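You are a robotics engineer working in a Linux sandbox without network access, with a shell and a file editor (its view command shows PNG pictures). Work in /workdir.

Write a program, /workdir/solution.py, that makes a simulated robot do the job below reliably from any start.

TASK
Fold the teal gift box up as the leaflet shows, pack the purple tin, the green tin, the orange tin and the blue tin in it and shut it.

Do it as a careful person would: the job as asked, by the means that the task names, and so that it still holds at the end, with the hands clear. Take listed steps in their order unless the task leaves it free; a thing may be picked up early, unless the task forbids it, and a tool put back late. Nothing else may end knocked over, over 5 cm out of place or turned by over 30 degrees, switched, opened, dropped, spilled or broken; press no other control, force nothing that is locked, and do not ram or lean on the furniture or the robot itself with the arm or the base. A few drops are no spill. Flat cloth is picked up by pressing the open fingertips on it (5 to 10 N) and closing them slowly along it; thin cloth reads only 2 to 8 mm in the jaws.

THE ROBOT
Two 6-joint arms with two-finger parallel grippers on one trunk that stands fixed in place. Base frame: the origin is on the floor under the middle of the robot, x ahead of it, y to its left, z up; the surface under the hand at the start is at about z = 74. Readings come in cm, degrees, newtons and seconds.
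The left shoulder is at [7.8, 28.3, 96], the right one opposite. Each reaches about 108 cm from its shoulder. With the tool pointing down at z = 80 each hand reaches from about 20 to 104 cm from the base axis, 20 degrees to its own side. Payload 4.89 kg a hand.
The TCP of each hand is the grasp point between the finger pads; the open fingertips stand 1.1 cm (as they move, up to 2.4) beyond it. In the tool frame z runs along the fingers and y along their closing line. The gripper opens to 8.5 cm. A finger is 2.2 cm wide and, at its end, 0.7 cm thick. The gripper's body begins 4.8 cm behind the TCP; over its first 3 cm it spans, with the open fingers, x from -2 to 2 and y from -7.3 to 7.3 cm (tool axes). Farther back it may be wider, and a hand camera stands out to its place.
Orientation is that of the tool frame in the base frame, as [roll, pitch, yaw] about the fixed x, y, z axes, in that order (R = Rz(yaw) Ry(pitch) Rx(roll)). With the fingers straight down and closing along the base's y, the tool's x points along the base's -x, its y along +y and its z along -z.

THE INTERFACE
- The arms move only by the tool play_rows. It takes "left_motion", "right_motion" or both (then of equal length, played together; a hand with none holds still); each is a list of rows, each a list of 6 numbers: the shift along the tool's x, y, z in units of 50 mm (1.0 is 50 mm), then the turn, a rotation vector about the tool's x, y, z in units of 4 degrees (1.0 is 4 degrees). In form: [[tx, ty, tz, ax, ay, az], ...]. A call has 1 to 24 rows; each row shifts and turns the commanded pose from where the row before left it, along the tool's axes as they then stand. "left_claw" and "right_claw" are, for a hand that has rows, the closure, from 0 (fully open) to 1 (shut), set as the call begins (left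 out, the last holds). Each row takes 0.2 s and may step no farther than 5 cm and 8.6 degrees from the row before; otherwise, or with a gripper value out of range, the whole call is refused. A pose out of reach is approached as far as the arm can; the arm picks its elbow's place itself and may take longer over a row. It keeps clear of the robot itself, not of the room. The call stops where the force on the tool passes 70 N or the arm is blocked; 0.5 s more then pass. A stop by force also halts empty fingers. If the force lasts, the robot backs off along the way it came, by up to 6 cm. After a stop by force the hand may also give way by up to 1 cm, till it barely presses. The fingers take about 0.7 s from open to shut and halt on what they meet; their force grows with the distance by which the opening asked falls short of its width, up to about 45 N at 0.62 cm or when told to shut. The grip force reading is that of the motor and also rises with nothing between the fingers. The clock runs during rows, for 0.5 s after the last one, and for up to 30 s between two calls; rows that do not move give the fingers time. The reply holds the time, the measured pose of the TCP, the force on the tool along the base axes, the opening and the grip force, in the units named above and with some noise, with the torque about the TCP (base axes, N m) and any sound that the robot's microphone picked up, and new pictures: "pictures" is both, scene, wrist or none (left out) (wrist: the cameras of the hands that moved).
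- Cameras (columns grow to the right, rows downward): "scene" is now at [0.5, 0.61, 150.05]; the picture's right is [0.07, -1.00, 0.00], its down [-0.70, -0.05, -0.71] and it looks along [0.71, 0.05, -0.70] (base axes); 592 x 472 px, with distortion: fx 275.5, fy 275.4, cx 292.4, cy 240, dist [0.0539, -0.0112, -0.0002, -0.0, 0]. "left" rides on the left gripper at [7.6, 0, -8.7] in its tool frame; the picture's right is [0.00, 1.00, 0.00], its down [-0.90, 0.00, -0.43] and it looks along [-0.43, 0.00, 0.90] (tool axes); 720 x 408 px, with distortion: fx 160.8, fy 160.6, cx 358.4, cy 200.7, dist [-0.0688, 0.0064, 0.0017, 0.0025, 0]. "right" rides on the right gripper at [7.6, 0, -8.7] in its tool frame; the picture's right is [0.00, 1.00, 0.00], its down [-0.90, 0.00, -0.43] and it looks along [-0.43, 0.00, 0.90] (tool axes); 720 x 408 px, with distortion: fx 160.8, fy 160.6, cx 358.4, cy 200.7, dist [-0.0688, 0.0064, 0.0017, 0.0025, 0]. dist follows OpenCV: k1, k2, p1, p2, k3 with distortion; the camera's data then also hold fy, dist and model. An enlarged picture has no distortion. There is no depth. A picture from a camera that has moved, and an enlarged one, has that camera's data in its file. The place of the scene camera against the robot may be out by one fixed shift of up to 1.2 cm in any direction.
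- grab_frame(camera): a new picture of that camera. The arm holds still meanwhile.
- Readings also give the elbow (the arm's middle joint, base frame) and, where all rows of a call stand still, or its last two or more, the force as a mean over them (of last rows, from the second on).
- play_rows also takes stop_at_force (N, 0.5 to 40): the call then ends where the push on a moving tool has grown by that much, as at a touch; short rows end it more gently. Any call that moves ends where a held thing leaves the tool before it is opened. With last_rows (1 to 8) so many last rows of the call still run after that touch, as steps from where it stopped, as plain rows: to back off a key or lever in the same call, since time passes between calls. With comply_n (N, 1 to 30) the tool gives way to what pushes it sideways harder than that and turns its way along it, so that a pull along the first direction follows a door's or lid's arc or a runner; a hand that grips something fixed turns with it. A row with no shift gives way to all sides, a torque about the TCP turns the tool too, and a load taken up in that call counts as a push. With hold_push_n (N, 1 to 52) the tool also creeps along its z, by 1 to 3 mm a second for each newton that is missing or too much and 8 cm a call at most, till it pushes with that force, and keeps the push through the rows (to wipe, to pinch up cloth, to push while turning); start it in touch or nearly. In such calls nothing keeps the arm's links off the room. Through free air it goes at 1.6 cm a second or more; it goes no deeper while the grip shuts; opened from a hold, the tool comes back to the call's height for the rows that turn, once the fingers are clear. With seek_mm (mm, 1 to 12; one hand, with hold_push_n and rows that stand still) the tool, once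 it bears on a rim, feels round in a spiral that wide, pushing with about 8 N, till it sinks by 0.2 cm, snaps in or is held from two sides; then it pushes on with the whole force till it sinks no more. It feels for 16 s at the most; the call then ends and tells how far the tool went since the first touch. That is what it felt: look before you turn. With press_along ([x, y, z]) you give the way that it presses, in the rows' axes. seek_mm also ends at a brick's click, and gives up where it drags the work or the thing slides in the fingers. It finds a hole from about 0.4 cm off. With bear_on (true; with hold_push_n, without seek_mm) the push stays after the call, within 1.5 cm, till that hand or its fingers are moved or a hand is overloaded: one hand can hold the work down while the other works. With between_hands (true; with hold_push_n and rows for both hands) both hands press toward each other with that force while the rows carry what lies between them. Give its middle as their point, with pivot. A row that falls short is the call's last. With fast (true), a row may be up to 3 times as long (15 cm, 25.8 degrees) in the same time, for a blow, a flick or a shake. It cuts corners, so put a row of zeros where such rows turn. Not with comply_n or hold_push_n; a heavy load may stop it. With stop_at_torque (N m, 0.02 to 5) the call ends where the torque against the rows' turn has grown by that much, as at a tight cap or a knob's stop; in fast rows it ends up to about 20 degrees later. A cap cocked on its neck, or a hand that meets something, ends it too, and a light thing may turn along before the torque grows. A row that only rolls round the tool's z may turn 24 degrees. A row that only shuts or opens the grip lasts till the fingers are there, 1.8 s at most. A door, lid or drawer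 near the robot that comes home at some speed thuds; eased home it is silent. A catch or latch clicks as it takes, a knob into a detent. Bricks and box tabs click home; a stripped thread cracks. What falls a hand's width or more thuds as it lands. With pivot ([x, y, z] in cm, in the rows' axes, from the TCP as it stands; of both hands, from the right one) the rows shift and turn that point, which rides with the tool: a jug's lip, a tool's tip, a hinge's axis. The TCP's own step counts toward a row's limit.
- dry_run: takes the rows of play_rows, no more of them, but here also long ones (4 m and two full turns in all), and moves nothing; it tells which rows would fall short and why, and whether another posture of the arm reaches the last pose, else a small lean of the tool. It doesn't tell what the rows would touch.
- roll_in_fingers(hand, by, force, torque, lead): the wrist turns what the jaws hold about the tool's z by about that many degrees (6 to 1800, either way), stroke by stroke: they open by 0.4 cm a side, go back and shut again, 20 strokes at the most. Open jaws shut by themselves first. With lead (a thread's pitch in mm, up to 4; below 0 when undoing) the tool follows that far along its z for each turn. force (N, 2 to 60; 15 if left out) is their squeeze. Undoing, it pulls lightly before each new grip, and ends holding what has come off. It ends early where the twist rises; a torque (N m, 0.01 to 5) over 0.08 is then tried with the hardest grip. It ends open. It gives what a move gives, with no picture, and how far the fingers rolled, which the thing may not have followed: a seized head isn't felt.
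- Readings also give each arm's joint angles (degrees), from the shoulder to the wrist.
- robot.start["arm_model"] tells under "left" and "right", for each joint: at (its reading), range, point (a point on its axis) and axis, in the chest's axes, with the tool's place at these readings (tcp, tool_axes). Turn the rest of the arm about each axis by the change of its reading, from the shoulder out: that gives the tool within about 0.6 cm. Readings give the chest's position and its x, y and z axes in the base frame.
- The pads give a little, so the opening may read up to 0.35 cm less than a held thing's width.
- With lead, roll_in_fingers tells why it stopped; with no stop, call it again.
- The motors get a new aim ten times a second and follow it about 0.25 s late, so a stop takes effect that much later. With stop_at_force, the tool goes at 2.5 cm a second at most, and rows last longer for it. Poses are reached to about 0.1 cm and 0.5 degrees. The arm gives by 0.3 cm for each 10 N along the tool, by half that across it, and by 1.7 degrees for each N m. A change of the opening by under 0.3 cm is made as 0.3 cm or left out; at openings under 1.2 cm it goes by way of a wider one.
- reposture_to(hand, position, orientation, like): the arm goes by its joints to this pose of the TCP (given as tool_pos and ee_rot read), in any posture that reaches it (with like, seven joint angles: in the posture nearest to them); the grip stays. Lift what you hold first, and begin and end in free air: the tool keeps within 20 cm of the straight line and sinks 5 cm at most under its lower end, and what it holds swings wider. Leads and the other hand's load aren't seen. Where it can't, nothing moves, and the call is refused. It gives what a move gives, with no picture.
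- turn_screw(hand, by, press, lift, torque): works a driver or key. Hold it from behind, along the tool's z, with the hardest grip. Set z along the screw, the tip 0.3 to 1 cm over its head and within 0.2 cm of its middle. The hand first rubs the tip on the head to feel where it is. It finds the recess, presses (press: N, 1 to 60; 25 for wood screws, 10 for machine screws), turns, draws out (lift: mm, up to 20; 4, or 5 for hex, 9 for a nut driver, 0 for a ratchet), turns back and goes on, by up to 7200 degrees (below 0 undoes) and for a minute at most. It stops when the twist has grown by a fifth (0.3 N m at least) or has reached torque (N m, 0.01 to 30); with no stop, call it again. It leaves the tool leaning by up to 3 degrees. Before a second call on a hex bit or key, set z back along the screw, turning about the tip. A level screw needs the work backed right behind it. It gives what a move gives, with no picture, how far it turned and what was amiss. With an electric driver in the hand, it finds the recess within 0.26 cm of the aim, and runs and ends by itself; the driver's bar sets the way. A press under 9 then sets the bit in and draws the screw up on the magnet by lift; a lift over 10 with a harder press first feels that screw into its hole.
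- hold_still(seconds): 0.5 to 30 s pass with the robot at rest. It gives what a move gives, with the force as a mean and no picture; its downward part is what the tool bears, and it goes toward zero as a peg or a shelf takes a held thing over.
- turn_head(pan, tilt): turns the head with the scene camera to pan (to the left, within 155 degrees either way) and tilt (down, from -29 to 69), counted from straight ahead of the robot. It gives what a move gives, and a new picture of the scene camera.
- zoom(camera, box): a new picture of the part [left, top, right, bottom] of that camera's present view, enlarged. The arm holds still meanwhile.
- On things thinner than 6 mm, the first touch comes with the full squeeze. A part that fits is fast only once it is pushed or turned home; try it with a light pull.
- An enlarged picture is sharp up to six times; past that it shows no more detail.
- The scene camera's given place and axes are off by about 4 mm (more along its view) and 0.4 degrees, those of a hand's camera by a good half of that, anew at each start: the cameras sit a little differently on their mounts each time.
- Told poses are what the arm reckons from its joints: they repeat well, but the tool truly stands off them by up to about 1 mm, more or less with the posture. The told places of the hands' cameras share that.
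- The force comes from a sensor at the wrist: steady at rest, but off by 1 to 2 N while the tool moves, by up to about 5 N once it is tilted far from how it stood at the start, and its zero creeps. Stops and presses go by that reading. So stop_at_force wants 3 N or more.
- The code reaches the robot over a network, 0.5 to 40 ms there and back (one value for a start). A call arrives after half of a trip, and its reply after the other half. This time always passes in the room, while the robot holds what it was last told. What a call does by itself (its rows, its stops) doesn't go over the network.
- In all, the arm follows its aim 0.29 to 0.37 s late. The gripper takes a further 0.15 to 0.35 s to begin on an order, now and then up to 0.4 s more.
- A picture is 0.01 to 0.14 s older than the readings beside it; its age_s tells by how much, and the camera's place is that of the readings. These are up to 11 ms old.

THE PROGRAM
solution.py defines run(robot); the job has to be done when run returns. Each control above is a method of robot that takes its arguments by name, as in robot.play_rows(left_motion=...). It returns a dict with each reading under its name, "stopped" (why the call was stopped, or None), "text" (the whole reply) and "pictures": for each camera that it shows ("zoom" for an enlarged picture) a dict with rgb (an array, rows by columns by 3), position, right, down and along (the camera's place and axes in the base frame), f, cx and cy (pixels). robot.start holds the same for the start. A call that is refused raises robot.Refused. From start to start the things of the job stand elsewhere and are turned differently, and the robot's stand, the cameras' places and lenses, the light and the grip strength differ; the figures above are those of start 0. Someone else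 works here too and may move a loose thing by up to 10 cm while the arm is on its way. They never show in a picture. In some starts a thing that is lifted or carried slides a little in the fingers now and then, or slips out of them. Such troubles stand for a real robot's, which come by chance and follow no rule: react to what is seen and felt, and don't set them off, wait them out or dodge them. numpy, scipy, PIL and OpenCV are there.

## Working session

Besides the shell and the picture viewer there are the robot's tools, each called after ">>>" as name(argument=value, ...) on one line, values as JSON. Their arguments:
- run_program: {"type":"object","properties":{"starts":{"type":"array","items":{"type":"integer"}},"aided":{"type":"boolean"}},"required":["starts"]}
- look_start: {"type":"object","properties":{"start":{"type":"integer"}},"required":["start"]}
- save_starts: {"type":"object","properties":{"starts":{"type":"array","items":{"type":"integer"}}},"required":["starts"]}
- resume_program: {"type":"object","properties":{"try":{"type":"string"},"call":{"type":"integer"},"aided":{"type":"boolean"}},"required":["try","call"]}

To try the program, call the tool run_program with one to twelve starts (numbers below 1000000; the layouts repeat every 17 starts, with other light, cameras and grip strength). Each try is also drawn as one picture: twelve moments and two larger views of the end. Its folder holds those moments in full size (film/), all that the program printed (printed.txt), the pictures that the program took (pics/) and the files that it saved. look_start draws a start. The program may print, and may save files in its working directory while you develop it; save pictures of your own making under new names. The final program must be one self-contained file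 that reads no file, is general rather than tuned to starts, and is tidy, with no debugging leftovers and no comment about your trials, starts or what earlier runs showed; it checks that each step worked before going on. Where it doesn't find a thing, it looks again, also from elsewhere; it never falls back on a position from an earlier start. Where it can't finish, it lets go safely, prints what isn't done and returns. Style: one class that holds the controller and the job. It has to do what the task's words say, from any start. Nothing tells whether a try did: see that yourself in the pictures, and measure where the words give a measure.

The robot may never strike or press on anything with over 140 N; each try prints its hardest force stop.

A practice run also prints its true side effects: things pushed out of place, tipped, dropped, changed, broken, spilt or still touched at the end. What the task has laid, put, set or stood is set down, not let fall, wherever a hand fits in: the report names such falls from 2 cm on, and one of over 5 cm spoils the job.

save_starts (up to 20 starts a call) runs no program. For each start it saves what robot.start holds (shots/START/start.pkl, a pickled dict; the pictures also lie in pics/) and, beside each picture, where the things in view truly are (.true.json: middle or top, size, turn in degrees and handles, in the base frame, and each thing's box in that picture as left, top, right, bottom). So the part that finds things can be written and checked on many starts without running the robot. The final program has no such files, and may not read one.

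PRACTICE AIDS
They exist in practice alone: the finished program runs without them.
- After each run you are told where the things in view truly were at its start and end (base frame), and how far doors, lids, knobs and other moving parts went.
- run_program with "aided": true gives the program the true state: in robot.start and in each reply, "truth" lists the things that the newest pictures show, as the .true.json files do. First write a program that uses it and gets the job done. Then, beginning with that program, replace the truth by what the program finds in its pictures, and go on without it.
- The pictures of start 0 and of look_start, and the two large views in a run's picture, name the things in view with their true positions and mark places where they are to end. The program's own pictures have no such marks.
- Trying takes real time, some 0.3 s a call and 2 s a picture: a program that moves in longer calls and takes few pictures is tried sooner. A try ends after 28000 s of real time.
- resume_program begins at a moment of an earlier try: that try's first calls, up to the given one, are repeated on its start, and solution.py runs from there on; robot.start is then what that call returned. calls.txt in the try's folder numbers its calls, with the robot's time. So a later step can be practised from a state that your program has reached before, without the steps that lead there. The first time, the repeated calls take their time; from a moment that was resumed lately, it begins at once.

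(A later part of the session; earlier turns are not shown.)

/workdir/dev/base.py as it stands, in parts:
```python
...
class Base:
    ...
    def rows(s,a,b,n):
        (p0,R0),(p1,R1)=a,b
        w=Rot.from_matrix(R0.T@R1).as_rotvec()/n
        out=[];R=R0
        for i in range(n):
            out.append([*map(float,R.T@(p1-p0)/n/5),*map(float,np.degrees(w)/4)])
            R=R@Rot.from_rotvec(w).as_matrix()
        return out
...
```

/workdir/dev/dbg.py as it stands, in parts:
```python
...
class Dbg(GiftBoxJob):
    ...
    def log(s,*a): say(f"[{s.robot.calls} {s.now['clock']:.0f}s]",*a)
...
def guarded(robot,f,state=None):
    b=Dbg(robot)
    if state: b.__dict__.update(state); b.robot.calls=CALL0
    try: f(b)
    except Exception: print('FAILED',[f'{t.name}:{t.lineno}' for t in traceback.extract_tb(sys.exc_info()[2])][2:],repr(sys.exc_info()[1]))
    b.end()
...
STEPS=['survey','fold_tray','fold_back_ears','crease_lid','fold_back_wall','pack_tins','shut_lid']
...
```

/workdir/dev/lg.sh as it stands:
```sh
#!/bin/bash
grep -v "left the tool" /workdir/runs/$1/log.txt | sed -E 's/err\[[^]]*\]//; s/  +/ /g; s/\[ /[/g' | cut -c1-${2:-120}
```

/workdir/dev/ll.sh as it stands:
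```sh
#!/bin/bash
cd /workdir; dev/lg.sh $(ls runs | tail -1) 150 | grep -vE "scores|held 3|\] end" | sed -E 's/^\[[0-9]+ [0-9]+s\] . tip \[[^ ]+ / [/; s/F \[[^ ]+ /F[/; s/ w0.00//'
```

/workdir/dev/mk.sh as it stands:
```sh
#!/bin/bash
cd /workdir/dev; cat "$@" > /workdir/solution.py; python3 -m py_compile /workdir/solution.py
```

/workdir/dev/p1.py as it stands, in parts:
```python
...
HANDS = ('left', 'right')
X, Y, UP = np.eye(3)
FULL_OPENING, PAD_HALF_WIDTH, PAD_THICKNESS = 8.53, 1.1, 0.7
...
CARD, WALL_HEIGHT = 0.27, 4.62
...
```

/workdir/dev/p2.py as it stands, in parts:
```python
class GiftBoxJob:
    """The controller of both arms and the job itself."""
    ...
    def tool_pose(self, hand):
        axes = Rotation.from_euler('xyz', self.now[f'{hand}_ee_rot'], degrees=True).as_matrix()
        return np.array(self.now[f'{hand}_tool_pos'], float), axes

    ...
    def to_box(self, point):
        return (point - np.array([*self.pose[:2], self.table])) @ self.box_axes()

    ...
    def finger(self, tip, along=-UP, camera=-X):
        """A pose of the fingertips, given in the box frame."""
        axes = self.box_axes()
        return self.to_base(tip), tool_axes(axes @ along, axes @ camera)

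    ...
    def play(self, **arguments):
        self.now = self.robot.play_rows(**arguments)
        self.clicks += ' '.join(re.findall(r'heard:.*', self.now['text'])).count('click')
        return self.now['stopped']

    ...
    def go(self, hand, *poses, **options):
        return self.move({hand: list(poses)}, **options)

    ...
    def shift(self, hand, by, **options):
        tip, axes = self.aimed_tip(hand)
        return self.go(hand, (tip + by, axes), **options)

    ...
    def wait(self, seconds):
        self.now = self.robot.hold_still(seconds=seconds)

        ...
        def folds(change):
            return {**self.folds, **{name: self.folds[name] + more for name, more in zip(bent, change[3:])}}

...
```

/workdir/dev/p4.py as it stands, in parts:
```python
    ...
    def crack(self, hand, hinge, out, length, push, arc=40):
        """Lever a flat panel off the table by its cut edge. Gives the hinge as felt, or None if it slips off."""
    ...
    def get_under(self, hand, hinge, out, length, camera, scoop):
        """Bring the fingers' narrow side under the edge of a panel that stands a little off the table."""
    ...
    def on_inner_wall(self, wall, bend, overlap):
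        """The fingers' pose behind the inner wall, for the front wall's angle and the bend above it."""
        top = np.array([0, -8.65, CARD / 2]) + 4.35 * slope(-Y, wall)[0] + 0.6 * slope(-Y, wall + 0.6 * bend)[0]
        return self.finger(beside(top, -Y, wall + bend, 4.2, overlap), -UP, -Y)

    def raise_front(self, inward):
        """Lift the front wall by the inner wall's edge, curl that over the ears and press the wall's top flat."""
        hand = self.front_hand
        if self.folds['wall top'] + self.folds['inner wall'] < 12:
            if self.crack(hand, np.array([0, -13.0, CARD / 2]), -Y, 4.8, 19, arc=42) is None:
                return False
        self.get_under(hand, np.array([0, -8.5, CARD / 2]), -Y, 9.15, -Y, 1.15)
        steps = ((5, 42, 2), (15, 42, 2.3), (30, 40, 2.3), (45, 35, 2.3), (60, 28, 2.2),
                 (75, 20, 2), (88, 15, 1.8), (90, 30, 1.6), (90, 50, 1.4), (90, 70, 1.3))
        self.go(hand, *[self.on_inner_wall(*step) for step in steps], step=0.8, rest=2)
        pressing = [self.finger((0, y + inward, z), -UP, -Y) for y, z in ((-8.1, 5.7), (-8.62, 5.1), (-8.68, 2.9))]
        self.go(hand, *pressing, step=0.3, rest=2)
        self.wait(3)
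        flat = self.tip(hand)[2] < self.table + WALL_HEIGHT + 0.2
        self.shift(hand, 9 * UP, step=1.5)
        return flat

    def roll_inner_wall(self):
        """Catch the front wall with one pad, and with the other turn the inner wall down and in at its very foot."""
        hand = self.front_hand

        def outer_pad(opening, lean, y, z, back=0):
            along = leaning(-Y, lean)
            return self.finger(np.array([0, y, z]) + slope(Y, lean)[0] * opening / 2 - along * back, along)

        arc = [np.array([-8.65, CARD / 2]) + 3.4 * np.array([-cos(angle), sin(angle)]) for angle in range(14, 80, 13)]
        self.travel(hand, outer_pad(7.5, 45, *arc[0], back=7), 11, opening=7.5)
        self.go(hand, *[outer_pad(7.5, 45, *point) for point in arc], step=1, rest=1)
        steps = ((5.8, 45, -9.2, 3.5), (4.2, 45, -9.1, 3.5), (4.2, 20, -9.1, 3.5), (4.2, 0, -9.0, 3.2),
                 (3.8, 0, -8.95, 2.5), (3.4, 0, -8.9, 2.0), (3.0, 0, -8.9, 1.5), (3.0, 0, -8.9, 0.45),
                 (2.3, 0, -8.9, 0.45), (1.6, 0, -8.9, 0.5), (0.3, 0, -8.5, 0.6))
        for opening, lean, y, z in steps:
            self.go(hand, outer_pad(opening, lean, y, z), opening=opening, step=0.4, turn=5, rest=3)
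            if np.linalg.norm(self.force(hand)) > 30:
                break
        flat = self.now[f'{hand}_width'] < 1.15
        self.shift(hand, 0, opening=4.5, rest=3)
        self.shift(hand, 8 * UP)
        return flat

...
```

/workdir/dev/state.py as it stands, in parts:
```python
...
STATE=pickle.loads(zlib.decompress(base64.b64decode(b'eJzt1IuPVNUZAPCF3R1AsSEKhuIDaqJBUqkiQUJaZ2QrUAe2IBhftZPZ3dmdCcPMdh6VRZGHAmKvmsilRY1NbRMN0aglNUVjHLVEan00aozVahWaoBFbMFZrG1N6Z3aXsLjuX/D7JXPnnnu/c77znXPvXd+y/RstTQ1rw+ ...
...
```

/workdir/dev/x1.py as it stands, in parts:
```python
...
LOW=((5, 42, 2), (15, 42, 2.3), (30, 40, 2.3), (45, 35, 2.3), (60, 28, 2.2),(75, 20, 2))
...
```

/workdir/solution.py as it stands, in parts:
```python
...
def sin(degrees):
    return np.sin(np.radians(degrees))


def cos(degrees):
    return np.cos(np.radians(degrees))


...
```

```bash
cd /workdir/dev; cat >> x1.py <<'EOF'
def curl2(s,steps,press):
    hand=s.front_hand
    s.go(hand,*[s.on_inner_wall(*st) for st in LOW+steps],step=0.8,rest=2)
    for part in press: s.go(hand,*[s.finger((0,y,z),-UP,-Y) for y,z in part],step=0.3,rest=2)
    s.wait(3)
    s.shift(hand, 9 * UP, step=1.5,rest=1)
EOF
python3 st.py 108_start337 83; cat > v.sh <<'EOF'
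#!/bin/bash
# v.sh STEPS PRESS dy dz   (resume 105_start337 call 92)
cd /workdir/dev
cat > r.py <<EOT
def run(robot):
    def f(s):
        s.now=robot.start
        s.aim={h:s.tool_pose(h) for h in HANDS}
        s.opening[s.front_hand]=0
        s.pose=np.array([71.1,7.0-($3),270.5]); s.table=73.92+($4)
        s.verbose=('curl2',)
        curl2(s,$1,$2)
    guarded(robot,f,STATE)
EOT
./mk.sh p1.py p2.py p3.py p4.py dbg.py state.py x1.py r.py
EOF
./v.sh "((88,15,1.8),(90,30,1.6),(90,50,1.4),(90,70,1.3))" "(((-8.1,5.7),(-8.62,5.1),(-8.68,2.9)),)" 0 0
```

```text
(no output)
```

>>> resume_program(try="105_start337", call=92, aided=true)

```text
start 337: the program ran to its end; ended at 221 s after 5 calls; force stops 0; side effects: wj box is still touched; picture: runs/116_start337/film.png
truly, at the start (base frame, cm): teal gift box middle [75.7, 4.3, 74.1], turned 177.0 degrees; purple tin middle [92.6, -24.8, 75.1], turned -34.0 degrees; teal gift box inside top [75.7, 4.1, 74.3], turned 177.0 degrees; green tin middle [82.5, 43.5, 75.1], turned -1.0 degrees; orange tin middle [67.3, -34.9, 75.1], turned 80.0 degrees; blue tin middle [69.4, 31.8, 75.1], turned -151.0 degrees; teal gift box right front ear middle [66.0, 15.8, 74.1], turned to -0.0 degrees (shut 90.0, open 0.0); teal gift box inner wall middle [76.5, 20.1, 74.1], turned to 0.0 degrees (shut 90.0, open 0.0); teal gift box wall top middle [76.4, 17.6, 74.1], turned to -0.0 degrees (shut 90.0, open 0.0); teal gift box right lid wing middle [65.4, -16.6, 74.1], turned to 0.0 degrees (shut 90.0, open 0.0); teal gift box front wall middle [76.2, 15.1, 74.1], turned to -0.0 degrees (shut 90.0, open 0.0); teal gift box right back ear middle [64.9, -6.0, 74.1], turned to 0.0 degrees (shut 90.0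, open 0.0); teal gift box right side middle [65.4, 4.8, 74.1], turned to 0.0 degrees (shut 90.0, open 0.0); teal gift box lid middle [74.7, -16.8, 74.1], turned to 0.0 degrees (shut 90.0, open 0.0); teal gift box back wall middle [75.2, -6.5, 74.1], turned to -0.0 degrees (shut 90.0, open 0.0); teal gift box lid flap middle [74.3, -26.6, 74.1], turned to 0.0 degrees (shut 90.0, open 0.0)
truly, at the end (base frame, cm): teal gift box middle [71.1, 7.0, 74.1], turned -180.0 degrees; purple tin middle [92.6, -24.8, 75.1], turned -34.0 degrees; teal gift box inside top [71.1, 6.8, 74.3], turned -180.0 degrees; green tin middle [82.5, 43.5, 75.1], turned -1.0 degrees; orange tin middle [67.3, -34.9, 75.1], turned 80.0 degrees; blue tin middle [69.4, 31.8, 75.1], turned -151.0 degrees; teal gift box back wall middle [71.2, -3.8, 74.1], turned to 0.5 degrees (shut 90.0, open 0.0); teal gift box inner wall middle [71.1, 17.0, 79.7], turned to 42.6 degrees (shut 90.0, open 0.0); teal gift box right side middle [62.8, 6.9, 76.3], turned to 86.0 degrees (shut 90.0, open 0.0); teal gift box right back ear middle [62.5, -3.8, 76.2], turned to -9.6 degrees (shut 90.0, open 0.0); teal gift box left back ear middle [79.9, -3.7, 76.2], turned to -9.1 degrees (shut 90.0, open 0.0); teal gift box left side middle [79.4, 7.1, 76.3], turned to 85.8 degrees (shut 90.0, open 0.0); teal gift box wall top middle [71.0, 18.4, 77.8], turned to 40.0 degrees (shut 90.0, open 0.0); teal gift box front wall middle [71.1, 17.1, 75.8], turned to 49.4 degrees (shut 90.0, open 0.0); teal gift box right front ear middle [65.5, 15.3, 76.5], turned to 88.3 degrees (shut 90.0, open 0.0); teal gift box left front ear middle [76.7, 15.4, 76.5], turned to 88.0 degrees (shut 90.0, open 0.0)
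truly, parts that move: teal gift box right front ear turns from 90 (shut) to 0 (open) degrees: -0 at the start, -23.2 to 160.4 on the way, 88.3 at the end; teal gift box inner wall turns from 90 (shut) to 0 (open) degrees: 0 at the start, 0 to 49.9 on the way, 42.6 at the end; teal gift box wall top turns from 90 (shut) to 0 (open) degrees: -0 at the start, -0 to 73.3 on the way, 40 at the end; teal gift box right lid wing turns from 90 (shut) to 0 (open) degrees: 0 at the start, 0 to 0.1 on the way, 0.1 at the end; teal gift box front wall turns from 90 (shut) to 0 (open) degrees: -0 at the start, -0.2 to 93.2 on the way, 49.4 at the end; teal gift box right back ear turns from 90 (shut) to 0 (open) degrees: 0 at the start, -23.2 to 0.5 on the way, -9.6 at the end; teal gift box right side turns from 90 (shut) to 0 (open) degrees: 0 at the start, 0 to 144.3 on the way, 86 at the end; teal gift box lid turns from 90 (shut) to 0 (open) degrees: 0 at the start, -0.5 to 0.1 on the way, -0.5 at the end
nS86 fS86 nFe88 fFe88 FW49 WT40 IW43 nBe-10 fBe-9
```

```bash
/workdir/dev/ll.sh; cd /workdir/dev; ./v.sh "((88,15,1.8),(90,30,1.6),(90,50,1.4))" "(((-8.1,5.9),(-8.62,5.3)),((-8.68,2.9),))" 0 0
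```

```text
 [-6.02 5.97] F[-2.64 3.15] nS82 fS81 nFe115 fFe112 FW93 WT24 IW50 nBe-10 fBe-9
 [-8.06 4.59] F[-4.53 40.41] nS90 fS90 nFe88 fFe88 FW63 WT72 IW47
 [-8.05 11.66] F[0.70 -0.70] nS86 fS86 FW49 WT40 IW43
```

>>> resume_program(try="105_start337", call=92, aided=true)

```text
start 337: the program ran to its end; ended at 221 s after 5 calls; force stops 0; side effects: wj box is still touched; picture: runs/117_start337/film.png
truly, at the start (base frame, cm): teal gift box middle [75.7, 4.3, 74.1], turned 177.0 degrees; purple tin middle [92.6, -24.8, 75.1], turned -34.0 degrees; teal gift box inside top [75.7, 4.1, 74.3], turned 177.0 degrees; green tin middle [82.5, 43.5, 75.1], turned -1.0 degrees; orange tin middle [67.3, -34.9, 75.1], turned 80.0 degrees; blue tin middle [69.4, 31.8, 75.1], turned -151.0 degrees; teal gift box right front ear middle [66.0, 15.8, 74.1], turned to -0.0 degrees (shut 90.0, open 0.0); teal gift box inner wall middle [76.5, 20.1, 74.1], turned to 0.0 degrees (shut 90.0, open 0.0); teal gift box wall top middle [76.4, 17.6, 74.1], turned to -0.0 degrees (shut 90.0, open 0.0); teal gift box right lid wing middle [65.4, -16.6, 74.1], turned to 0.0 degrees (shut 90.0, open 0.0); teal gift box front wall middle [76.2, 15.1, 74.1], turned to -0.0 degrees (shut 90.0, open 0.0); teal gift box right back ear middle [64.9, -6.0, 74.1], turned to 0.0 degrees (shut 90.0, open 0.0); teal gift box right side middle [65.4, 4.8, 74.1], turned to 0.0 degrees (shut 90.0, open 0.0); teal gift box lid middle [74.7, -16.8, 74.1], turned to 0.0 degrees (shut 90.0, open 0.0); teal gift box back wall middle [75.2, -6.5, 74.1], turned to -0.0 degrees (shut 90.0, open 0.0); teal gift box lid flap middle [74.3, -26.6, 74.1], turned to 0.0 degrees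 (shut 90.0, open 0.0)
truly, at the end (base frame, cm): teal gift box middle [71.1, 7.0, 74.1], turned -180.0 degrees; purple tin middle [92.6, -24.8, 75.1], turned -34.0 degrees; teal gift box inside top [71.1, 6.8, 74.3], turned -180.0 degrees; green tin middle [82.5, 43.5, 75.1], turned -1.0 degrees; orange tin middle [67.3, -34.9, 75.1], turned 80.0 degrees; blue tin middle [69.4, 31.8, 75.1], turned -151.0 degrees; teal gift box back wall middle [71.2, -3.8, 74.1], turned to 0.5 degrees (shut 90.0, open 0.0); teal gift box inner wall middle [71.0, 16.8, 79.5], turned to 37.0 degrees (shut 90.0, open 0.0); teal gift box right side middle [62.8, 6.9, 76.3], turned to 86.0 degrees (shut 90.0, open 0.0); teal gift box right back ear middle [62.5, -3.8, 76.2], turned to -9.6 degrees (shut 90.0, open 0.0); teal gift box left back ear middle [79.9, -3.7, 76.2], turned to -9.1 degrees (shut 90.0, open 0.0); teal gift box left side middle [79.4, 7.1, 76.3], turned to 85.8 degrees (shut 90.0, open 0.0); teal gift box wall top middle [71.0, 18.4, 77.7], turned to 52.6 degrees (shut 90.0, open 0.0); teal gift box front wall middle [71.0, 17.1, 75.8], turned to 48.7 degrees (shut 90.0, open 0.0); teal gift box right front ear middle [65.5, 15.2, 76.5], turned to 90.8 degrees (shut 90.0, open 0.0); teal gift box left front ear middle [76.7, 15.4, 76.5], turned to 89.9 degrees (shut 90.0, open 0.0)
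truly, parts that move: teal gift box right front ear turns from 90 (shut) to 0 (open) degrees: -0 at the start, -0 to 109.8 on the way, 90.8 at the end; teal gift box inner wall turns from 90 (shut) to 0 (open) degrees: 0 at the start, 0 to 77.5 on the way, 37 at the end; teal gift box wall top turns from 90 (shut) to 0 (open) degrees: -0 at the start, -0 to 93.4 on the way, 52.6 at the end; teal gift box right lid wing turns from 90 (shut) to 0 (open) degrees: 0 at the start, 0 to 0 on the way, 0 at the end; teal gift box front wall turns from 90 (shut) to 0 (open) degrees: -0 at the start, -0.2 to 92.7 on the way, 48.7 at the end; teal gift box right back ear turns from 90 (shut) to 0 (open) degrees: 0 at the start, -9.6 to 0 on the way, -9.6 at the end; teal gift box right side turns from 90 (shut) to 0 (open) degrees: 0 at the start, 0 to 90.2 on the way, 86 at the end; teal gift box lid turns from 90 (shut) to 0 (open) degrees: 0 at the start, 0 to 0 on the way, 0 at the end
nS86 fS86 nFe91 fFe90 FW49 WT53 IW37 nBe-10 fBe-9
```

```bash
/workdir/dev/ll.sh
```

```text
 [-6.79 6.75] F[-3.60 1.48] nS82 fS81 nFe110 fFe108 FW93 WT15 IW43 nBe-10 fBe-9
 [-7.77 5.34] F[0.94 4.99] nFe92 fFe92 FW84 IW78
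 [-8.10 4.57] F[-6.22 39.65] nS90 fS90 fFe90 FW73 WT93 IW16
 [-8.05 11.64] F[0.41 -0.80] nS86 fS86 FW49 WT53 IW37
```

```bash
cd /workdir/dev; cat > probe2.py <<'EOF'
import numpy as np
from scipy.spatial.transform import Rotation as R
np.set_printoptions(precision=2, suppress=True)
def run(robot):
    for s in (robot.start, robot.hold_still(seconds=1)):
        r=robot.grab_frame(camera='scene')
        T={t['name'].replace('teal gift box ',''):t for t in r['truth']}
        b=T['teal gift box']; yaw=np.radians(b['yaw']); c=np.array([*b['centre'][:2],74.0])
        A=np.array([[np.cos(yaw),-np.sin(yaw),0],[np.sin(yaw),np.cos(yaw),0],[0,0,1]])
        print({k:round(t['now']) for k,t in T.items() if 'wall' in k})
        h='left'
        ax=R.from_euler('xyz',s[h+'_ee_rot'],degrees=True).as_matrix(); w=s[h+'_width']
        tip=np.array(s[h+'_tool_pos'])+ax[:,2]*2.36
        print(h,(tip-c)@A,'F',np.array(s[h+'_ft_force'])@A)
EOF
cp probe2.py ../solution.py
```

```text
(no output)
```

>>> resume_program(try="105_start337", call=92, aided=true)

```text
start 337: the program ran to its end; ended at 206 s after 3 calls; force stops 0; side effects: wj box is still touched; wj box inner is still touched; picture: runs/118_start337/film.png
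truly, at the start (base frame, cm): teal gift box middle [75.7, 4.3, 74.1], turned 177.0 degrees; purple tin middle [92.6, -24.8, 75.1], turned -34.0 degrees; teal gift box inside top [75.7, 4.1, 74.3], turned 177.0 degrees; green tin middle [82.5, 43.5, 75.1], turned -1.0 degrees; orange tin middle [67.3, -34.9, 75.1], turned 80.0 degrees; blue tin middle [69.4, 31.8, 75.1], turned -151.0 degrees; teal gift box right front ear middle [66.0, 15.8, 74.1], turned to -0.0 degrees (shut 90.0, open 0.0); teal gift box inner wall middle [76.5, 20.1, 74.1], turned to 0.0 degrees (shut 90.0, open 0.0); teal gift box wall top middle [76.4, 17.6, 74.1], turned to -0.0 degrees (shut 90.0, open 0.0); teal gift box right lid wing middle [65.4, -16.6, 74.1], turned to 0.0 degrees (shut 90.0, open 0.0); teal gift box front wall middle [76.2, 15.1, 74.1], turned to -0.0 degrees (shut 90.0, open 0.0); teal gift box right back ear middle [64.9, -6.0, 74.1], turned to 0.0 degrees (shut 90.0, open 0.0); teal gift box right side middle [65.4, 4.8, 74.1], turned to 0.0 degrees (shut 90.0, open 0.0); teal gift box lid middle [74.7, -16.8, 74.1], turned to 0.0 degrees (shut 90.0, open 0.0); teal gift box back wall middle [75.2, -6.5, 74.1], turned to -0.0 degrees (shut 90.0, open 0.0); teal gift box lid flap middle [74.3, -26.6, 74.1], turned to 0.0 degrees (shut 90.0, open 0.0)
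truly, at the end (base frame, cm): teal gift box middle [71.1, 7.0, 74.1], turned -179.0 degrees; purple tin middle [92.6, -24.8, 75.1], turned -34.0 degrees; teal gift box inside top [71.1, 6.8, 74.3], turned -179.0 degrees; green tin middle [82.5, 43.5, 75.1], turned -1.0 degrees; orange tin middle [67.3, -34.9, 75.1], turned 80.0 degrees; blue tin middle [69.4, 31.8, 75.1], turned -151.0 degrees; teal gift box inner wall middle [71.0, 22.5, 75.2], turned to 25.7 degrees (shut 90.0, open 0.0); teal gift box back wall middle [71.2, -3.9, 74.1], turned to 0.5 degrees (shut 90.0, open 0.0); teal gift box wall top middle [71.0, 20.3, 74.2], turned to 3.5 degrees (shut 90.0, open 0.0); teal gift box front wall middle [71.0, 17.8, 74.1], turned to -0.2 degrees (shut 90.0, open 0.0); teal gift box right back ear middle [62.4, -3.8, 76.2], turned to -9.6 degrees (shut 90.0, open 0.0); teal gift box right side middle [62.7, 6.9, 76.3], turned to 82.2 degrees (shut 90.0, open 0.0); teal gift box left back ear middle [80.0, -3.7, 76.2], turned to -9.1 degrees (shut 90.0, open 0.0); teal gift box left side middle [79.6, 7.0, 76.3], turned to 81.4 degrees (shut 90.0, open 0.0); teal gift box right front ear middle [65.3, 15.1, 76.6], turned to 92.3 degrees (shut 90.0, open 0.0); teal gift box left front ear middle [76.8, 15.3, 76.7], turned to 91.6 degrees (shut 90.0, open 0.0)
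truly, parts that move: teal gift box right front ear turns from 90 (shut) to 0 (open) degrees: -0 at the start, -0 to 92.3 on the way, 92.3 at the end; teal gift box inner wall turns from 90 (shut) to 0 (open) degrees: 0 at the start, 0 to 25.7 on the way, 25.7 at the end; teal gift box wall top turns from 90 (shut) to 0 (open) degrees: -0 at the start, -0 to 3.5 on the way, 3.5 at the end; teal gift box right lid wing turns from 90 (shut) to 0 (open) degrees: 0 at the start, 0 to 0 on the way, 0 at the end; teal gift box front wall turns from 90 (shut) to 0 (open) degrees: -0 at the start, -0.2 to -0 on the way, -0.2 at the end; teal gift box right back ear turns from 90 (shut) to 0 (open) degrees: 0 at the start, -9.6 to 0 on the way, -9.6 at the end; teal gift box right side turns from 90 (shut) to 0 (open) degrees: 0 at the start, 0 to 82.2 on the way, 82.2 at the end; teal gift box lid turns from 90 (shut) to 0 (open) degrees: 0 at the start, 0 to 0 on the way, 0 at the end
{'inner wall': 26, 'back wall': 0, 'wall top': 4, 'front wall': 0}
left [ -0.06 -18.4    0.96] F [  2.96 -19.75   7.3 ]
{'inner wall': 26, 'back wall': 0, 'wall top': 4, 'front wall': 0}
left [ -0.08 -18.36   0.97] F [  2.08 -18.64   6.3 ]
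```

```bash
cd /workdir/dev
cat >> x1.py <<'EOF'
def raise2(s,groups,press):
    hand=s.front_hand
    def edge_on(radius, z): return s.finger(np.array([0,-8.5,0]) - Y * (radius + PAD_HALF_WIDTH) + UP * z, -UP, -Y)
    s.go(hand, *[edge_on(9.15 + more, 0.15) for more in (0.5, -0.3, -0.9)], edge_on(9.15 - 1.15, 0.65))
    for steps in groups: s.go(hand,*[s.on_inner_wall(*st) for st in steps],step=0.8,rest=2)
    for part in press: s.go(hand,*[s.finger((0,y,z),-UP,-Y) for y,z in part],step=0.3,rest=2)
    s.wait(3)
    s.shift(hand, 9 * UP, step=1.5,rest=1)
EOF
sed -i 's/curl2/raise2/g' v.sh
./v.sh "(((5,42,2),(15,42,2.3)),((30,40,2.3),),((45,35,2.3),(60,28,2.2),(75,20,2),(88,15,1.8),(90,30,1.6),(90,50,1.4),(90,70,1.3)))" "(((-8.1,5.7),(-8.62,5.1),(-8.68,2.9)),)" 0 0
```

```text
(no output)
```

>>> resume_program(try="105_start337", call=91, aided=true)

```text
start 337: the program ran to its end; ended at 222 s after 7 calls; force stops 0; side effects: wj box is still touched; picture: runs/119_start337/film.png
truly, at the start (base frame, cm): teal gift box middle [75.7, 4.3, 74.1], turned 177.0 degrees; purple tin middle [92.6, -24.8, 75.1], turned -34.0 degrees; teal gift box inside top [75.7, 4.1, 74.3], turned 177.0 degrees; green tin middle [82.5, 43.5, 75.1], turned -1.0 degrees; orange tin middle [67.3, -34.9, 75.1], turned 80.0 degrees; blue tin middle [69.4, 31.8, 75.1], turned -151.0 degrees; teal gift box right front ear middle [66.0, 15.8, 74.1], turned to -0.0 degrees (shut 90.0, open 0.0); teal gift box inner wall middle [76.5, 20.1, 74.1], turned to 0.0 degrees (shut 90.0, open 0.0); teal gift box wall top middle [76.4, 17.6, 74.1], turned to -0.0 degrees (shut 90.0, open 0.0); teal gift box right lid wing middle [65.4, -16.6, 74.1], turned to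 0.0 degrees (shut 90.0, open 0.0); teal gift box front wall middle [76.2, 15.1, 74.1], turned to -0.0 degrees (shut 90.0, open 0.0); teal gift box right back ear middle [64.9, -6.0, 74.1], turned to 0.0 degrees (shut 90.0, open 0.0); teal gift box right side middle [65.4, 4.8, 74.1], turned to 0.0 degrees (shut 90.0, open 0.0); teal gift box lid middle [74.7, -16.8, 74.1], turned to 0.0 degrees (shut 90.0, open 0.0); teal gift box back wall middle [75.2, -6.5, 74.1], turned to -0.0 degrees (shut 90.0, open 0.0); teal gift box lid flap middle [74.3, -26.6, 74.1], turned to 0.0 degrees (shut 90.0, open 0.0)
truly, at the end (base frame, cm): teal gift box middle [71.1, 7.0, 74.1], turned -180.0 degrees; purple tin middle [92.6, -24.8, 75.1], turned -34.0 degrees; teal gift box inside top [71.1, 6.8, 74.3], turned -180.0 degrees; green tin middle [82.5, 43.5, 75.1], turned -1.0 degrees; orange tin middle [67.3, -34.9, 75.1], turned 80.0 degrees; blue tin middle [69.4, 31.8, 75.1], turned -151.0 degrees; teal gift box back wall middle [71.2, -3.8, 74.1], turned to 0.5 degrees (shut 90.0, open 0.0); teal gift box inner wall middle [71.1, 17.5, 79.6], turned to 51.7 degrees (shut 90.0, open 0.0); teal gift box right side middle [62.8, 6.9, 76.3], turned to 86.0 degrees (shut 90.0, open 0.0); teal gift box right back ear middle [62.5, -3.8, 76.2], turned to -9.6 degrees (shut 90.0, open 0.0); teal gift box left back ear middle [79.9, -3.7, 76.2], turned to -9.1 degrees (shut 90.0, open 0.0); teal gift box left side middle [79.4, 7.0, 76.3], turned to 85.8 degrees (shut 90.0, open 0.0); teal gift box wall top middle [71.0, 18.7, 77.6], turned to 27.9 degrees (shut 90.0, open 0.0); teal gift box front wall middle [71.1, 17.1, 75.7], turned to 46.7 degrees (shut 90.0, open 0.0);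 teal gift box right front ear middle [65.5, 15.3, 76.5], turned to 88.8 degrees (shut 90.0, open 0.0); teal gift box left front ear middle [76.7, 15.4, 76.5], turned to 88.8 degrees (shut 90.0, open 0.0)
truly, parts that move: teal gift box right front ear turns from 90 (shut) to 0 (open) degrees: -0 at the start, -23.2 to 160.4 on the way, 88.8 at the end; teal gift box inner wall turns from 90 (shut) to 0 (open) degrees: 0 at the start, 0 to 95.2 on the way, 51.7 at the end; teal gift box wall top turns from 90 (shut) to 0 (open) degrees: -0 at the start, -0 to 58 on the way, 27.9 at the end; teal gift box right lid wing turns from 90 (shut) to 0 (open) degrees: 0 at the start, 0 to 0.1 on the way, 0.1 at the end; teal gift box front wall turns from 90 (shut) to 0 (open) degrees: -0 at the start, -0.2 to 91.9 on the way, 46.7 at the end; teal gift box right back ear turns from 90 (shut) to 0 (open) degrees: 0 at the start, -23.2 to 0.5 on the way, -9.6 at the end; teal gift box right side turns from 90 (shut) to 0 (open) degrees: 0 at the start, 0 to 144.3 on the way, 86 at the end; teal gift box lid turns from 90 (shut) to 0 (open) degrees: 0 at the start, -0.5 to 0.1 on the way, -0.5 at the end
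nS86 fS86 nFe89 fFe89 FW47 WT28 IW52 nBe-10 fBe-9
```

```bash
/workdir/dev/ll.sh; cd /workdir/dev; ./v.sh "(((5,42,1.5),(15,42,1.5)),((30,40,1.6),),((45,35,1.7),),((60,28,1.9),(75,20,2),(88,15,1.8),(90,30,1.6),(90,50,1.4)))" "(((-8.1,5.9),(-8.62,5.3)),((-8.68,2.9),))" 0 0
```

```text
 [-17.04 2.88] F[-5.91 1.74] nS82 fS81 nFe92 fFe92 FW3 WT15 IW40 nBe-10 fBe-9
 [-15.52 4.39] F[-3.08 0.34] FW13 WT16 IW49
 [-6.71 6.18] F[-2.19 3.55] nFe103 fFe101 FW92 IW52
 [-8.93 4.82] F[-9.06 41.97] nS86 fS86 nFe88 fFe86 FW65 WT23 IW95
 [-8.65 11.87] F[0.30 -0.70] nS86 fS86 FW47 WT28 IW52
```

>>> resume_program(try="105_start337", call=91, aided=true)

```text
start 337: the program ran to its end; ended at 224 s after 9 calls; force stops 0; side effects: wj box is still touched; picture: runs/120_start337/film.png
truly, at the start (base frame, cm): teal gift box middle [75.7, 4.3, 74.1], turned 177.0 degrees; purple tin middle [92.6, -24.8, 75.1], turned -34.0 degrees; teal gift box inside top [75.7, 4.1, 74.3], turned 177.0 degrees; green tin middle [82.5, 43.5, 75.1], turned -1.0 degrees; orange tin middle [67.3, -34.9, 75.1], turned 80.0 degrees; blue tin middle [69.4, 31.8, 75.1], turned -151.0 degrees; teal gift box right front ear middle [66.0, 15.8, 74.1], turned to -0.0 degrees (shut 90.0, open 0.0); teal gift box inner wall middle [76.5, 20.1, 74.1], turned to 0.0 degrees (shut 90.0, open 0.0); teal gift box wall top middle [76.4, 17.6, 74.1], turned to -0.0 degrees (shut 90.0, open 0.0); teal gift box right lid wing middle [65.4, -16.6, 74.1], turned to 0.0 degrees (shut 90.0, open 0.0); teal gift box front wall middle [76.2, 15.1, 74.1], turned to -0.0 degrees (shut 90.0, open 0.0); teal gift box right back ear middle [64.9, -6.0, 74.1], turned to 0.0 degrees (shut 90.0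, open 0.0); teal gift box right side middle [65.4, 4.8, 74.1], turned to 0.0 degrees (shut 90.0, open 0.0); teal gift box lid middle [74.7, -16.8, 74.1], turned to 0.0 degrees (shut 90.0, open 0.0); teal gift box back wall middle [75.2, -6.5, 74.1], turned to -0.0 degrees (shut 90.0, open 0.0); teal gift box lid flap middle [74.3, -26.6, 74.1], turned to 0.0 degrees (shut 90.0, open 0.0)
truly, at the end (base frame, cm): teal gift box middle [71.1, 7.0, 74.1], turned -179.0 degrees; purple tin middle [92.6, -24.8, 75.1], turned -34.0 degrees; teal gift box inside top [71.1, 6.8, 74.3], turned -179.0 degrees; green tin middle [82.5, 43.5, 75.1], turned -1.0 degrees; orange tin middle [67.3, -34.9, 75.1], turned 80.0 degrees; blue tin middle [69.4, 31.8, 75.1], turned -151.0 degrees; teal gift box back wall middle [71.2, -3.8, 74.1], turned to 0.5 degrees (shut 90.0, open 0.0); teal gift box inner wall middle [71.0, 17.1, 79.9], turned to 17.9 degrees (shut 90.0, open 0.0); teal gift box right back ear middle [62.5, -3.8, 76.2], turned to -9.6 degrees (shut 90.0, open 0.0); teal gift box right side middle [62.8, 6.9, 76.3], turned to 86.0 degrees (shut 90.0, open 0.0); teal gift box left back ear middle [79.9, -3.7, 76.2], turned to -9.1 degrees (shut 90.0, open 0.0); teal gift box left side middle [79.4, 7.1, 76.3], turned to 85.8 degrees (shut 90.0, open 0.0); teal gift box wall top middle [71.0, 18.3, 77.8], turned to 53.0 degrees (shut 90.0, open 0.0); teal gift box front wall middle [71.0, 17.0, 75.8], turned to 50.4 degrees (shut 90.0, open 0.0); teal gift box right front ear middle [65.5, 15.3, 76.5], turned to 89.2 degrees (shut 90.0, open 0.0); teal gift box left front ear middle [76.7, 15.4, 76.5], turned to 89.1 degrees (shut 90.0, open 0.0)
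truly, parts that move: teal gift box right front ear turns from 90 (shut) to 0 (open) degrees: -0 at the start, -0 to 102.6 on the way, 89.2 at the end; teal gift box inner wall turns from 90 (shut) to 0 (open) degrees: 0 at the start, 0 to 37.9 on the way, 17.9 at the end; teal gift box wall top turns from 90 (shut) to 0 (open) degrees: -0 at the start, -0 to 93.6 on the way, 53 at the end; teal gift box right lid wing turns from 90 (shut) to 0 (open) degrees: 0 at the start, 0 to 0 on the way, 0 at the end; teal gift box front wall turns from 90 (shut) to 0 (open) degrees: -0 at the start, -0.2 to 91.9 on the way, 50.4 at the end; teal gift box right back ear turns from 90 (shut) to 0 (open) degrees: 0 at the start, -9.6 to 0 on the way, -9.6 at the end; teal gift box right side turns from 90 (shut) to 0 (open) degrees: 0 at the start, 0 to 90 on the way, 86 at the end; teal gift box lid turns from 90 (shut) to 0 (open) degrees: 0 at the start, 0 to 0 on the way, 0 at the end
nS86 fS86 nFe89 fFe89 FW50 WT53 IW18 nBe-10 fBe-9
```

```bash
/workdir/dev/ll.sh
```

```text
 [-16.92 3.61] F[-3.70 0.01] nS82 fS81 nFe92 fFe92 FW12 WT13 IW33 nBe-10 fBe-9
 [-15.50 5.11] F[-2.27 -1.09] FW23 WT15 IW36
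 [-13.97 6.21] F[-3.00 0.22] FW35
 [-7.47 7.00] F[-2.13 3.04] nFe102 fFe101 FW92 IW33
 [-8.48 5.84] F[0.91 11.87] WT18 IW38
 [-8.57 4.62] F[-1.17 35.98] nS90 fS90 nFe90 fFe90 FW83 WT93 IW15
 [-8.65 11.89] F[0.80 -0.90] nS86 fS86 FW50 WT53 IW18
```

```bash
cd /workdir/dev
cat > w.sh <<'EOF'
#!/bin/bash
/workdir/dev/v.sh "(((5,42,1.5),(15,42,1.5),(30,40,1.6),(45,35,1.7)),((60,28,1.9),(75,20,2),(88,15,1.8),(90,30,1.6),(90,50,1.4)))" "(((-8.1,5.9),(-8.62,5.3)),((-8.68,2.9),))" $1 $2
EOF
chmod +x w.sh; ./w.sh 0.3 -0.12
```

```text
(no output)
```

>>> resume_program(try="105_start337", call=91, aided=true)

```text
start 337: the program ran to its end; ended at 222 s after 7 calls; force stops 0; side effects: wj box is still touched; picture: runs/121_start337/film.png
truly, at the start (base frame, cm): teal gift box middle [75.7, 4.3, 74.1], turned 177.0 degrees; purple tin middle [92.6, -24.8, 75.1], turned -34.0 degrees; teal gift box inside top [75.7, 4.1, 74.3], turned 177.0 degrees; green tin middle [82.5, 43.5, 75.1], turned -1.0 degrees; orange tin middle [67.3, -34.9, 75.1], turned 80.0 degrees; blue tin middle [69.4, 31.8, 75.1], turned -151.0 degrees; teal gift box right front ear middle [66.0, 15.8, 74.1], turned to -0.0 degrees (shut 90.0, open 0.0); teal gift box inner wall middle [76.5, 20.1, 74.1], turned to 0.0 degrees (shut 90.0, open 0.0); teal gift box wall top middle [76.4, 17.6, 74.1], turned to -0.0 degrees (shut 90.0, open 0.0); teal gift box right lid wing middle [65.4, -16.6, 74.1], turned to 0.0 degrees (shut 90.0, open 0.0); teal gift box front wall middle [76.2, 15.1, 74.1], turned to -0.0 degrees (shut 90.0, open 0.0); teal gift box right back ear middle [64.9, -6.0, 74.1], turned to 0.0 degrees (shut 90.0, open 0.0); teal gift box right side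 middle [65.4, 4.8, 74.1], turned to 0.0 degrees (shut 90.0, open 0.0); teal gift box lid middle [74.7, -16.8, 74.1], turned to 0.0 degrees (shut 90.0, open 0.0); teal gift box back wall middle [75.2, -6.5, 74.1], turned to -0.0 degrees (shut 90.0, open 0.0); teal gift box lid flap middle [74.3, -26.6, 74.1], turned to 0.0 degrees (shut 90.0, open 0.0)
truly, at the end (base frame, cm): teal gift box middle [71.1, 6.9, 74.1], turned -180.0 degrees; purple tin middle [92.6, -24.8, 75.1], turned -34.0 degrees; teal gift box inside top [71.1, 6.8, 74.3], turned -180.0 degrees; green tin middle [82.5, 43.5, 75.1], turned -1.0 degrees; orange tin middle [67.3, -34.9, 75.1], turned 80.0 degrees; blue tin middle [69.4, 31.8, 75.1], turned -151.0 degrees; teal gift box back wall middle [71.2, -3.9, 74.1], turned to 0.5 degrees (shut 90.0, open 0.0); teal gift box inner wall middle [71.1, 16.8, 79.6], turned to 30.1 degrees (shut 90.0, open 0.0); teal gift box right side middle [62.8, 6.9, 76.3], turned to 86.0 degrees (shut 90.0, open 0.0); teal gift box right back ear middle [62.5, -3.9, 76.2], turned to -9.6 degrees (shut 90.0, open 0.0); teal gift box left back ear middle [79.9, -3.7, 76.2], turned to -9.1 degrees (shut 90.0, open 0.0); teal gift box left side middle [79.5, 7.0, 76.3], turned to 85.8 degrees (shut 90.0, open 0.0); teal gift box wall top middle [71.1, 18.3, 77.7], turned to 53.7 degrees (shut 90.0, open 0.0); teal gift box front wall middle [71.1, 17.0, 75.8], turned to 49.0 degrees (shut 90.0, open 0.0); teal gift box right front ear middle [65.5, 15.3, 76.5], turned to 88.8 degrees (shut 90.0, open 0.0); teal gift box left front ear middle [76.7, 15.3, 76.5], turned to 88.8 degrees (shut 90.0, open 0.0)
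truly, parts that move: teal gift box right front ear turns from 90 (shut) to 0 (open) degrees: -0 at the start, -0 to 97 on the way, 88.8 at the end; teal gift box inner wall turns from 90 (shut) to 0 (open) degrees: 0 at the start, 0 to 58.5 on the way, 30.1 at the end; teal gift box wall top turns from 90 (shut) to 0 (open) degrees: -0 at the start, -0 to 95.7 on the way, 53.7 at the end; teal gift box right lid wing turns from 90 (shut) to 0 (open) degrees: 0 at the start, 0 to 0 on the way, 0 at the end; teal gift box front wall turns from 90 (shut) to 0 (open) degrees: -0 at the start, -0.2 to 91.3 on the way, 49 at the end; teal gift box right back ear turns from 90 (shut) to 0 (open) degrees: 0 at the start, -9.6 to 0 on the way, -9.6 at the end; teal gift box right side turns from 90 (shut) to 0 (open) degrees: 0 at the start, 0 to 90 on the way, 86 at the end; teal gift box lid turns from 90 (shut) to 0 (open) degrees: 0 at the start, 0 to 0 on the way, 0 at the end
nS86 fS86 nFe89 fFe89 FW49 WT54 IW30 nBe-10 fBe-9
```

```bash
/workdir/dev/ll.sh; /workdir/dev/w.sh -0.3 0.25
```

```text
 [-14.05 6.23] F[-3.62 1.24] nS82 fS81 nFe92 fFe92 FW34 WT17 IW41 nBe-10 fBe-9
 [-7.48 7.03] F[-2.00 2.64] nFe97 fFe96 FW91 IW38
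 [-8.43 5.71] F[2.47 10.10] nFe92 fFe92 FW89 WT20 IW58
 [-8.68 4.74] F[-1.36 39.02] nS90 fS90 nFe89 fFe89 FW78 WT94 IW13
 [-8.65 11.91] F[0.80 -0.60] nS86 fS86 FW49 WT54 IW30
```

>>> resume_program(try="105_start337", call=91, aided=true)

```text
start 337: the program ran to its end; ended at 222 s after 7 calls; force stops 0; side effects: wj box is still touched; picture: runs/122_start337/film.png
truly, at the start (base frame, cm): teal gift box middle [75.7, 4.3, 74.1], turned 177.0 degrees; purple tin middle [92.6, -24.8, 75.1], turned -34.0 degrees; teal gift box inside top [75.7, 4.1, 74.3], turned 177.0 degrees; green tin middle [82.5, 43.5, 75.1], turned -1.0 degrees; orange tin middle [67.3, -34.9, 75.1], turned 80.0 degrees; blue tin middle [69.4, 31.8, 75.1], turned -151.0 degrees; teal gift box right front ear middle [66.0, 15.8, 74.1], turned to -0.0 degrees (shut 90.0, open 0.0); teal gift box inner wall middle [76.5, 20.1, 74.1], turned to 0.0 degrees (shut 90.0, open 0.0); teal gift box wall top middle [76.4, 17.6, 74.1], turned to -0.0 degrees (shut 90.0, open 0.0); teal gift box right lid wing middle [65.4, -16.6, 74.1], turned to 0.0 degrees (shut 90.0, open 0.0); teal gift box front wall middle [76.2, 15.1, 74.1], turned to -0.0 degrees (shut 90.0, open 0.0); teal gift box right back ear middle [64.9, -6.0, 74.1], turned to 0.0 degrees (shut 90.0, open 0.0); teal gift box right side middle [65.4, 4.8, 74.1], turned to 0.0 degrees (shut 90.0, open 0.0); teal gift box lid middle [74.7, -16.8, 74.1], turned to 0.0 degrees (shut 90.0, open 0.0); teal gift box back wall middle [75.2, -6.5, 74.1], turned to -0.0 degrees (shut 90.0, open 0.0); teal gift box lid flap middle [74.3, -26.6, 74.1], turned to 0.0 degrees (shut 90.0, open 0.0)
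truly, at the end (base frame, cm): teal gift box middle [71.1, 7.0, 74.1], turned -179.0 degrees; purple tin middle [92.6, -24.8, 75.1], turned -34.0 degrees; teal gift box inside top [71.1, 6.9, 74.3], turned -179.0 degrees; green tin middle [82.5, 43.5, 75.1], turned -1.0 degrees; orange tin middle [67.3, -34.9, 75.1], turned 80.0 degrees; blue tin middle [69.4, 31.8, 75.1], turned -151.0 degrees; teal gift box back wall middle [71.2, -3.8, 74.1], turned to 0.5 degrees (shut 90.0, open 0.0); teal gift box inner wall middle [71.0, 17.3, 80.1], turned to 14.5 degrees (shut 90.0, open 0.0); teal gift box right back ear middle [62.5, -3.8, 76.2], turned to -9.6 degrees (shut 90.0, open 0.0); teal gift box right side middle [62.8, 6.9, 76.3], turned to 86.0 degrees (shut 90.0, open 0.0); teal gift box left back ear middle [79.9, -3.6, 76.2], turned to -9.1 degrees (shut 90.0, open 0.0); teal gift box left side middle [79.4, 7.1, 76.3], turned to 85.8 degrees (shut 90.0, open 0.0); teal gift box wall top middle [71.0, 18.3, 77.8], turned to 50.9 degrees (shut 90.0, open 0.0); teal gift box front wall middle [71.0, 17.1, 75.8], turned to 51.1 degrees (shut 90.0, open 0.0); teal gift box left front ear middle [76.6, 15.3, 76.5], turned to 91.6 degrees (shut 90.0, open 0.0); teal gift box right front ear middle [65.4, 15.2, 76.5], turned to 92.3 degrees (shut 90.0, open 0.0)
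truly, parts that move: teal gift box right front ear turns from 90 (shut) to 0 (open) degrees: -0 at the start, -0 to 101.7 on the way, 92.3 at the end; teal gift box inner wall turns from 90 (shut) to 0 (open) degrees: 0 at the start, 0 to 33.7 on the way, 14.5 at the end; teal gift box wall top turns from 90 (shut) to 0 (open) degrees: -0 at the start, -0 to 91.2 on the way, 50.9 at the end; teal gift box right lid wing turns from 90 (shut) to 0 (open) degrees: 0 at the start, 0 to 0 on the way, 0 at the end; teal gift box front wall turns from 90 (shut) to 0 (open) degrees: -0 at the start, -0.1 to 91.8 on the way, 51.1 at the end; teal gift box right back ear turns from 90 (shut) to 0 (open) degrees: 0 at the start, -9.6 to 0 on the way, -9.6 at the end; teal gift box right side turns from 90 (shut) to 0 (open) degrees: 0 at the start, 0 to 90.5 on the way, 86 at the end; teal gift box lid turns from 90 (shut) to 0 (open) degrees: 0 at the start, 0 to 0 on the way, 0 at the end
nS86 fS86 nFe92 fFe92 FW51 WT51 IW14 nBe-10 fBe-9
```

```bash
/workdir/dev/ll.sh
```

```text
 [-13.99 6.20] F[-2.81 0.73] nS82 fS81 nFe92 fFe92 FW37 WT14 IW34 nBe-10 fBe-9
 [-7.40 7.03] F[-2.05 2.54] nFe97 fFe96 FW91 IW30
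 [-8.58 5.69] F[-1.11 8.73] nFe102 fFe100
 [-8.50 4.40] F[1.19 30.79] nS90 fS90 nFe100 FW87 WT89 IW12
 [-8.65 11.88] F[0.60 -0.70] nS86 fS86 nFe92 fFe92 FW51 WT51 IW14
```

```bash
cd /workdir/dev; mkdir -p old/v5; cp p[1-5].py old/v5/; grep -n "^WALL_HEIGHT" p1.py; python3 - <<'EOF'
s=open('p4.py').read()
a=s.index('    def raise_front(self, inward):'); b=s.index('    def roll_inner_wall(self):')
s=s[:a]+'''    def raise_front(self, inward):
        """Lift the front wall by the inner wall's edge, curl that over the ears and press the wall's top flat.

        The edge clings to the fingers, so they rise with it: bent too far, its crease would give before the top's.
        """
        hand = self.front_hand
        if self.folds['wall top'] + self.folds['inner wall'] < 12:
            if self.crack(hand, np.array([0, -13.0, CARD / 2]), -Y, 4.8, 19, arc=42) is None:
                return False
        self.get_under(hand, np.array([0, -8.5, CARD / 2]), -Y, 9.15, -Y, 1.15)
        steps = ((5, 42, 1.5), (15, 42, 1.5), (30, 40, 1.6), (45, 35, 1.7), (60, 28, 1.9),
                 (75, 20, 2), (88, 15, 1.8), (90, 30, 1.6), (90, 50, 1.4))
        self.go(hand, *[self.on_inner_wall(*step) for step in steps], step=0.8, rest=2)
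        for y, z in ((-8.12, 5.95), (-8.64, 5.3), (-8.68, 2.9)):
            self.go(hand, self.finger((0, y + inward, z), -UP, -Y), step=0.3, rest=2)
        self.wait(3)
        flat = -0.6 < self.tip(hand)[2] - self.table - WALL_HEIGHT < 0.2
        self.shift(hand, 9 * UP, step=1.5)
        return flat

'''+s[b:]
open('p4.py','w').write(s)
EOF
cat > r.py <<'EOF'
def _stop(s): raise SystemError
Dbg.fold_back_ears=_stop
def _play(s,**a):
    fr=sys._getframe(1); n=[]
    while fr: n.append(fr.f_code.co_name); fr=fr.f_back
    return GiftBoxJob.play(s,**a,pictures='scene' if 'roll_inner_wall' in n and s.to_box(s.tip(s.front_hand))[2]<1.8 else 'none')
Dbg.play=_play
def run(robot):
    def f(b):
        b.verbose=('raise_front','roll_inner_wall')
        b.run()
    guarded(robot,f)
EOF
cat > fstat.py <<'EOF'
import glob,re,sys
for r in sorted(sum([glob.glob(f'/workdir/runs/{p}_*') for p in sys.argv[1:]],[])):
    try: L=open(r+'/log.txt').read().split('\n')
    except: continue
    st={'FW':0,'WT':0,'IW':0}; rows=[]
    for l in L:
        if re.search(r'\] [lr] tip',l):
            for k,v in re.findall(r'(FW|WT|IW)(-?\d+)',l): st[k]=int(v)
            m=re.search(r'tip \[([^\]]*)\] F \[([^\]]*)\] w([\d.]+)',l); t=[float(x) for x in m[1].split()]; F=[float(x) for x in m[2].split()]
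            rows.append((t,F,dict(st),float(m[3])))
    out=[]; g=lambda s:f"{s['FW']}/{s['WT']}/{s['IW']}"
    for i,(t,F,s,w) in enumerate(rows):
        if 3<t[2]<4 and t[1]<-15 : out.append(f"crack {s['WT']}/{s['IW']}")
        if F[2]>22 and w<0.2 and t[2]>4: out.append(f"curl {g(rows[i-3][2])} slid {g(rows[i-1][2])} press y{t[1]:.2f} z{t[2]:.2f} Fy{F[1]:.0f} {g(s)}")
        if 0.7<w<1.15: out.append(f"pinch {g(s)} open {g(rows[i+1][2])}")
    print(r.split('/')[-1][4:],' | '.join(out),[l.strip()[9:-2] for l in L if 'heard' in l][:3])
EOF
./mk.sh p1.py p2.py p3.py p4.py dbg.py r.py
```

```text
(no output)
```

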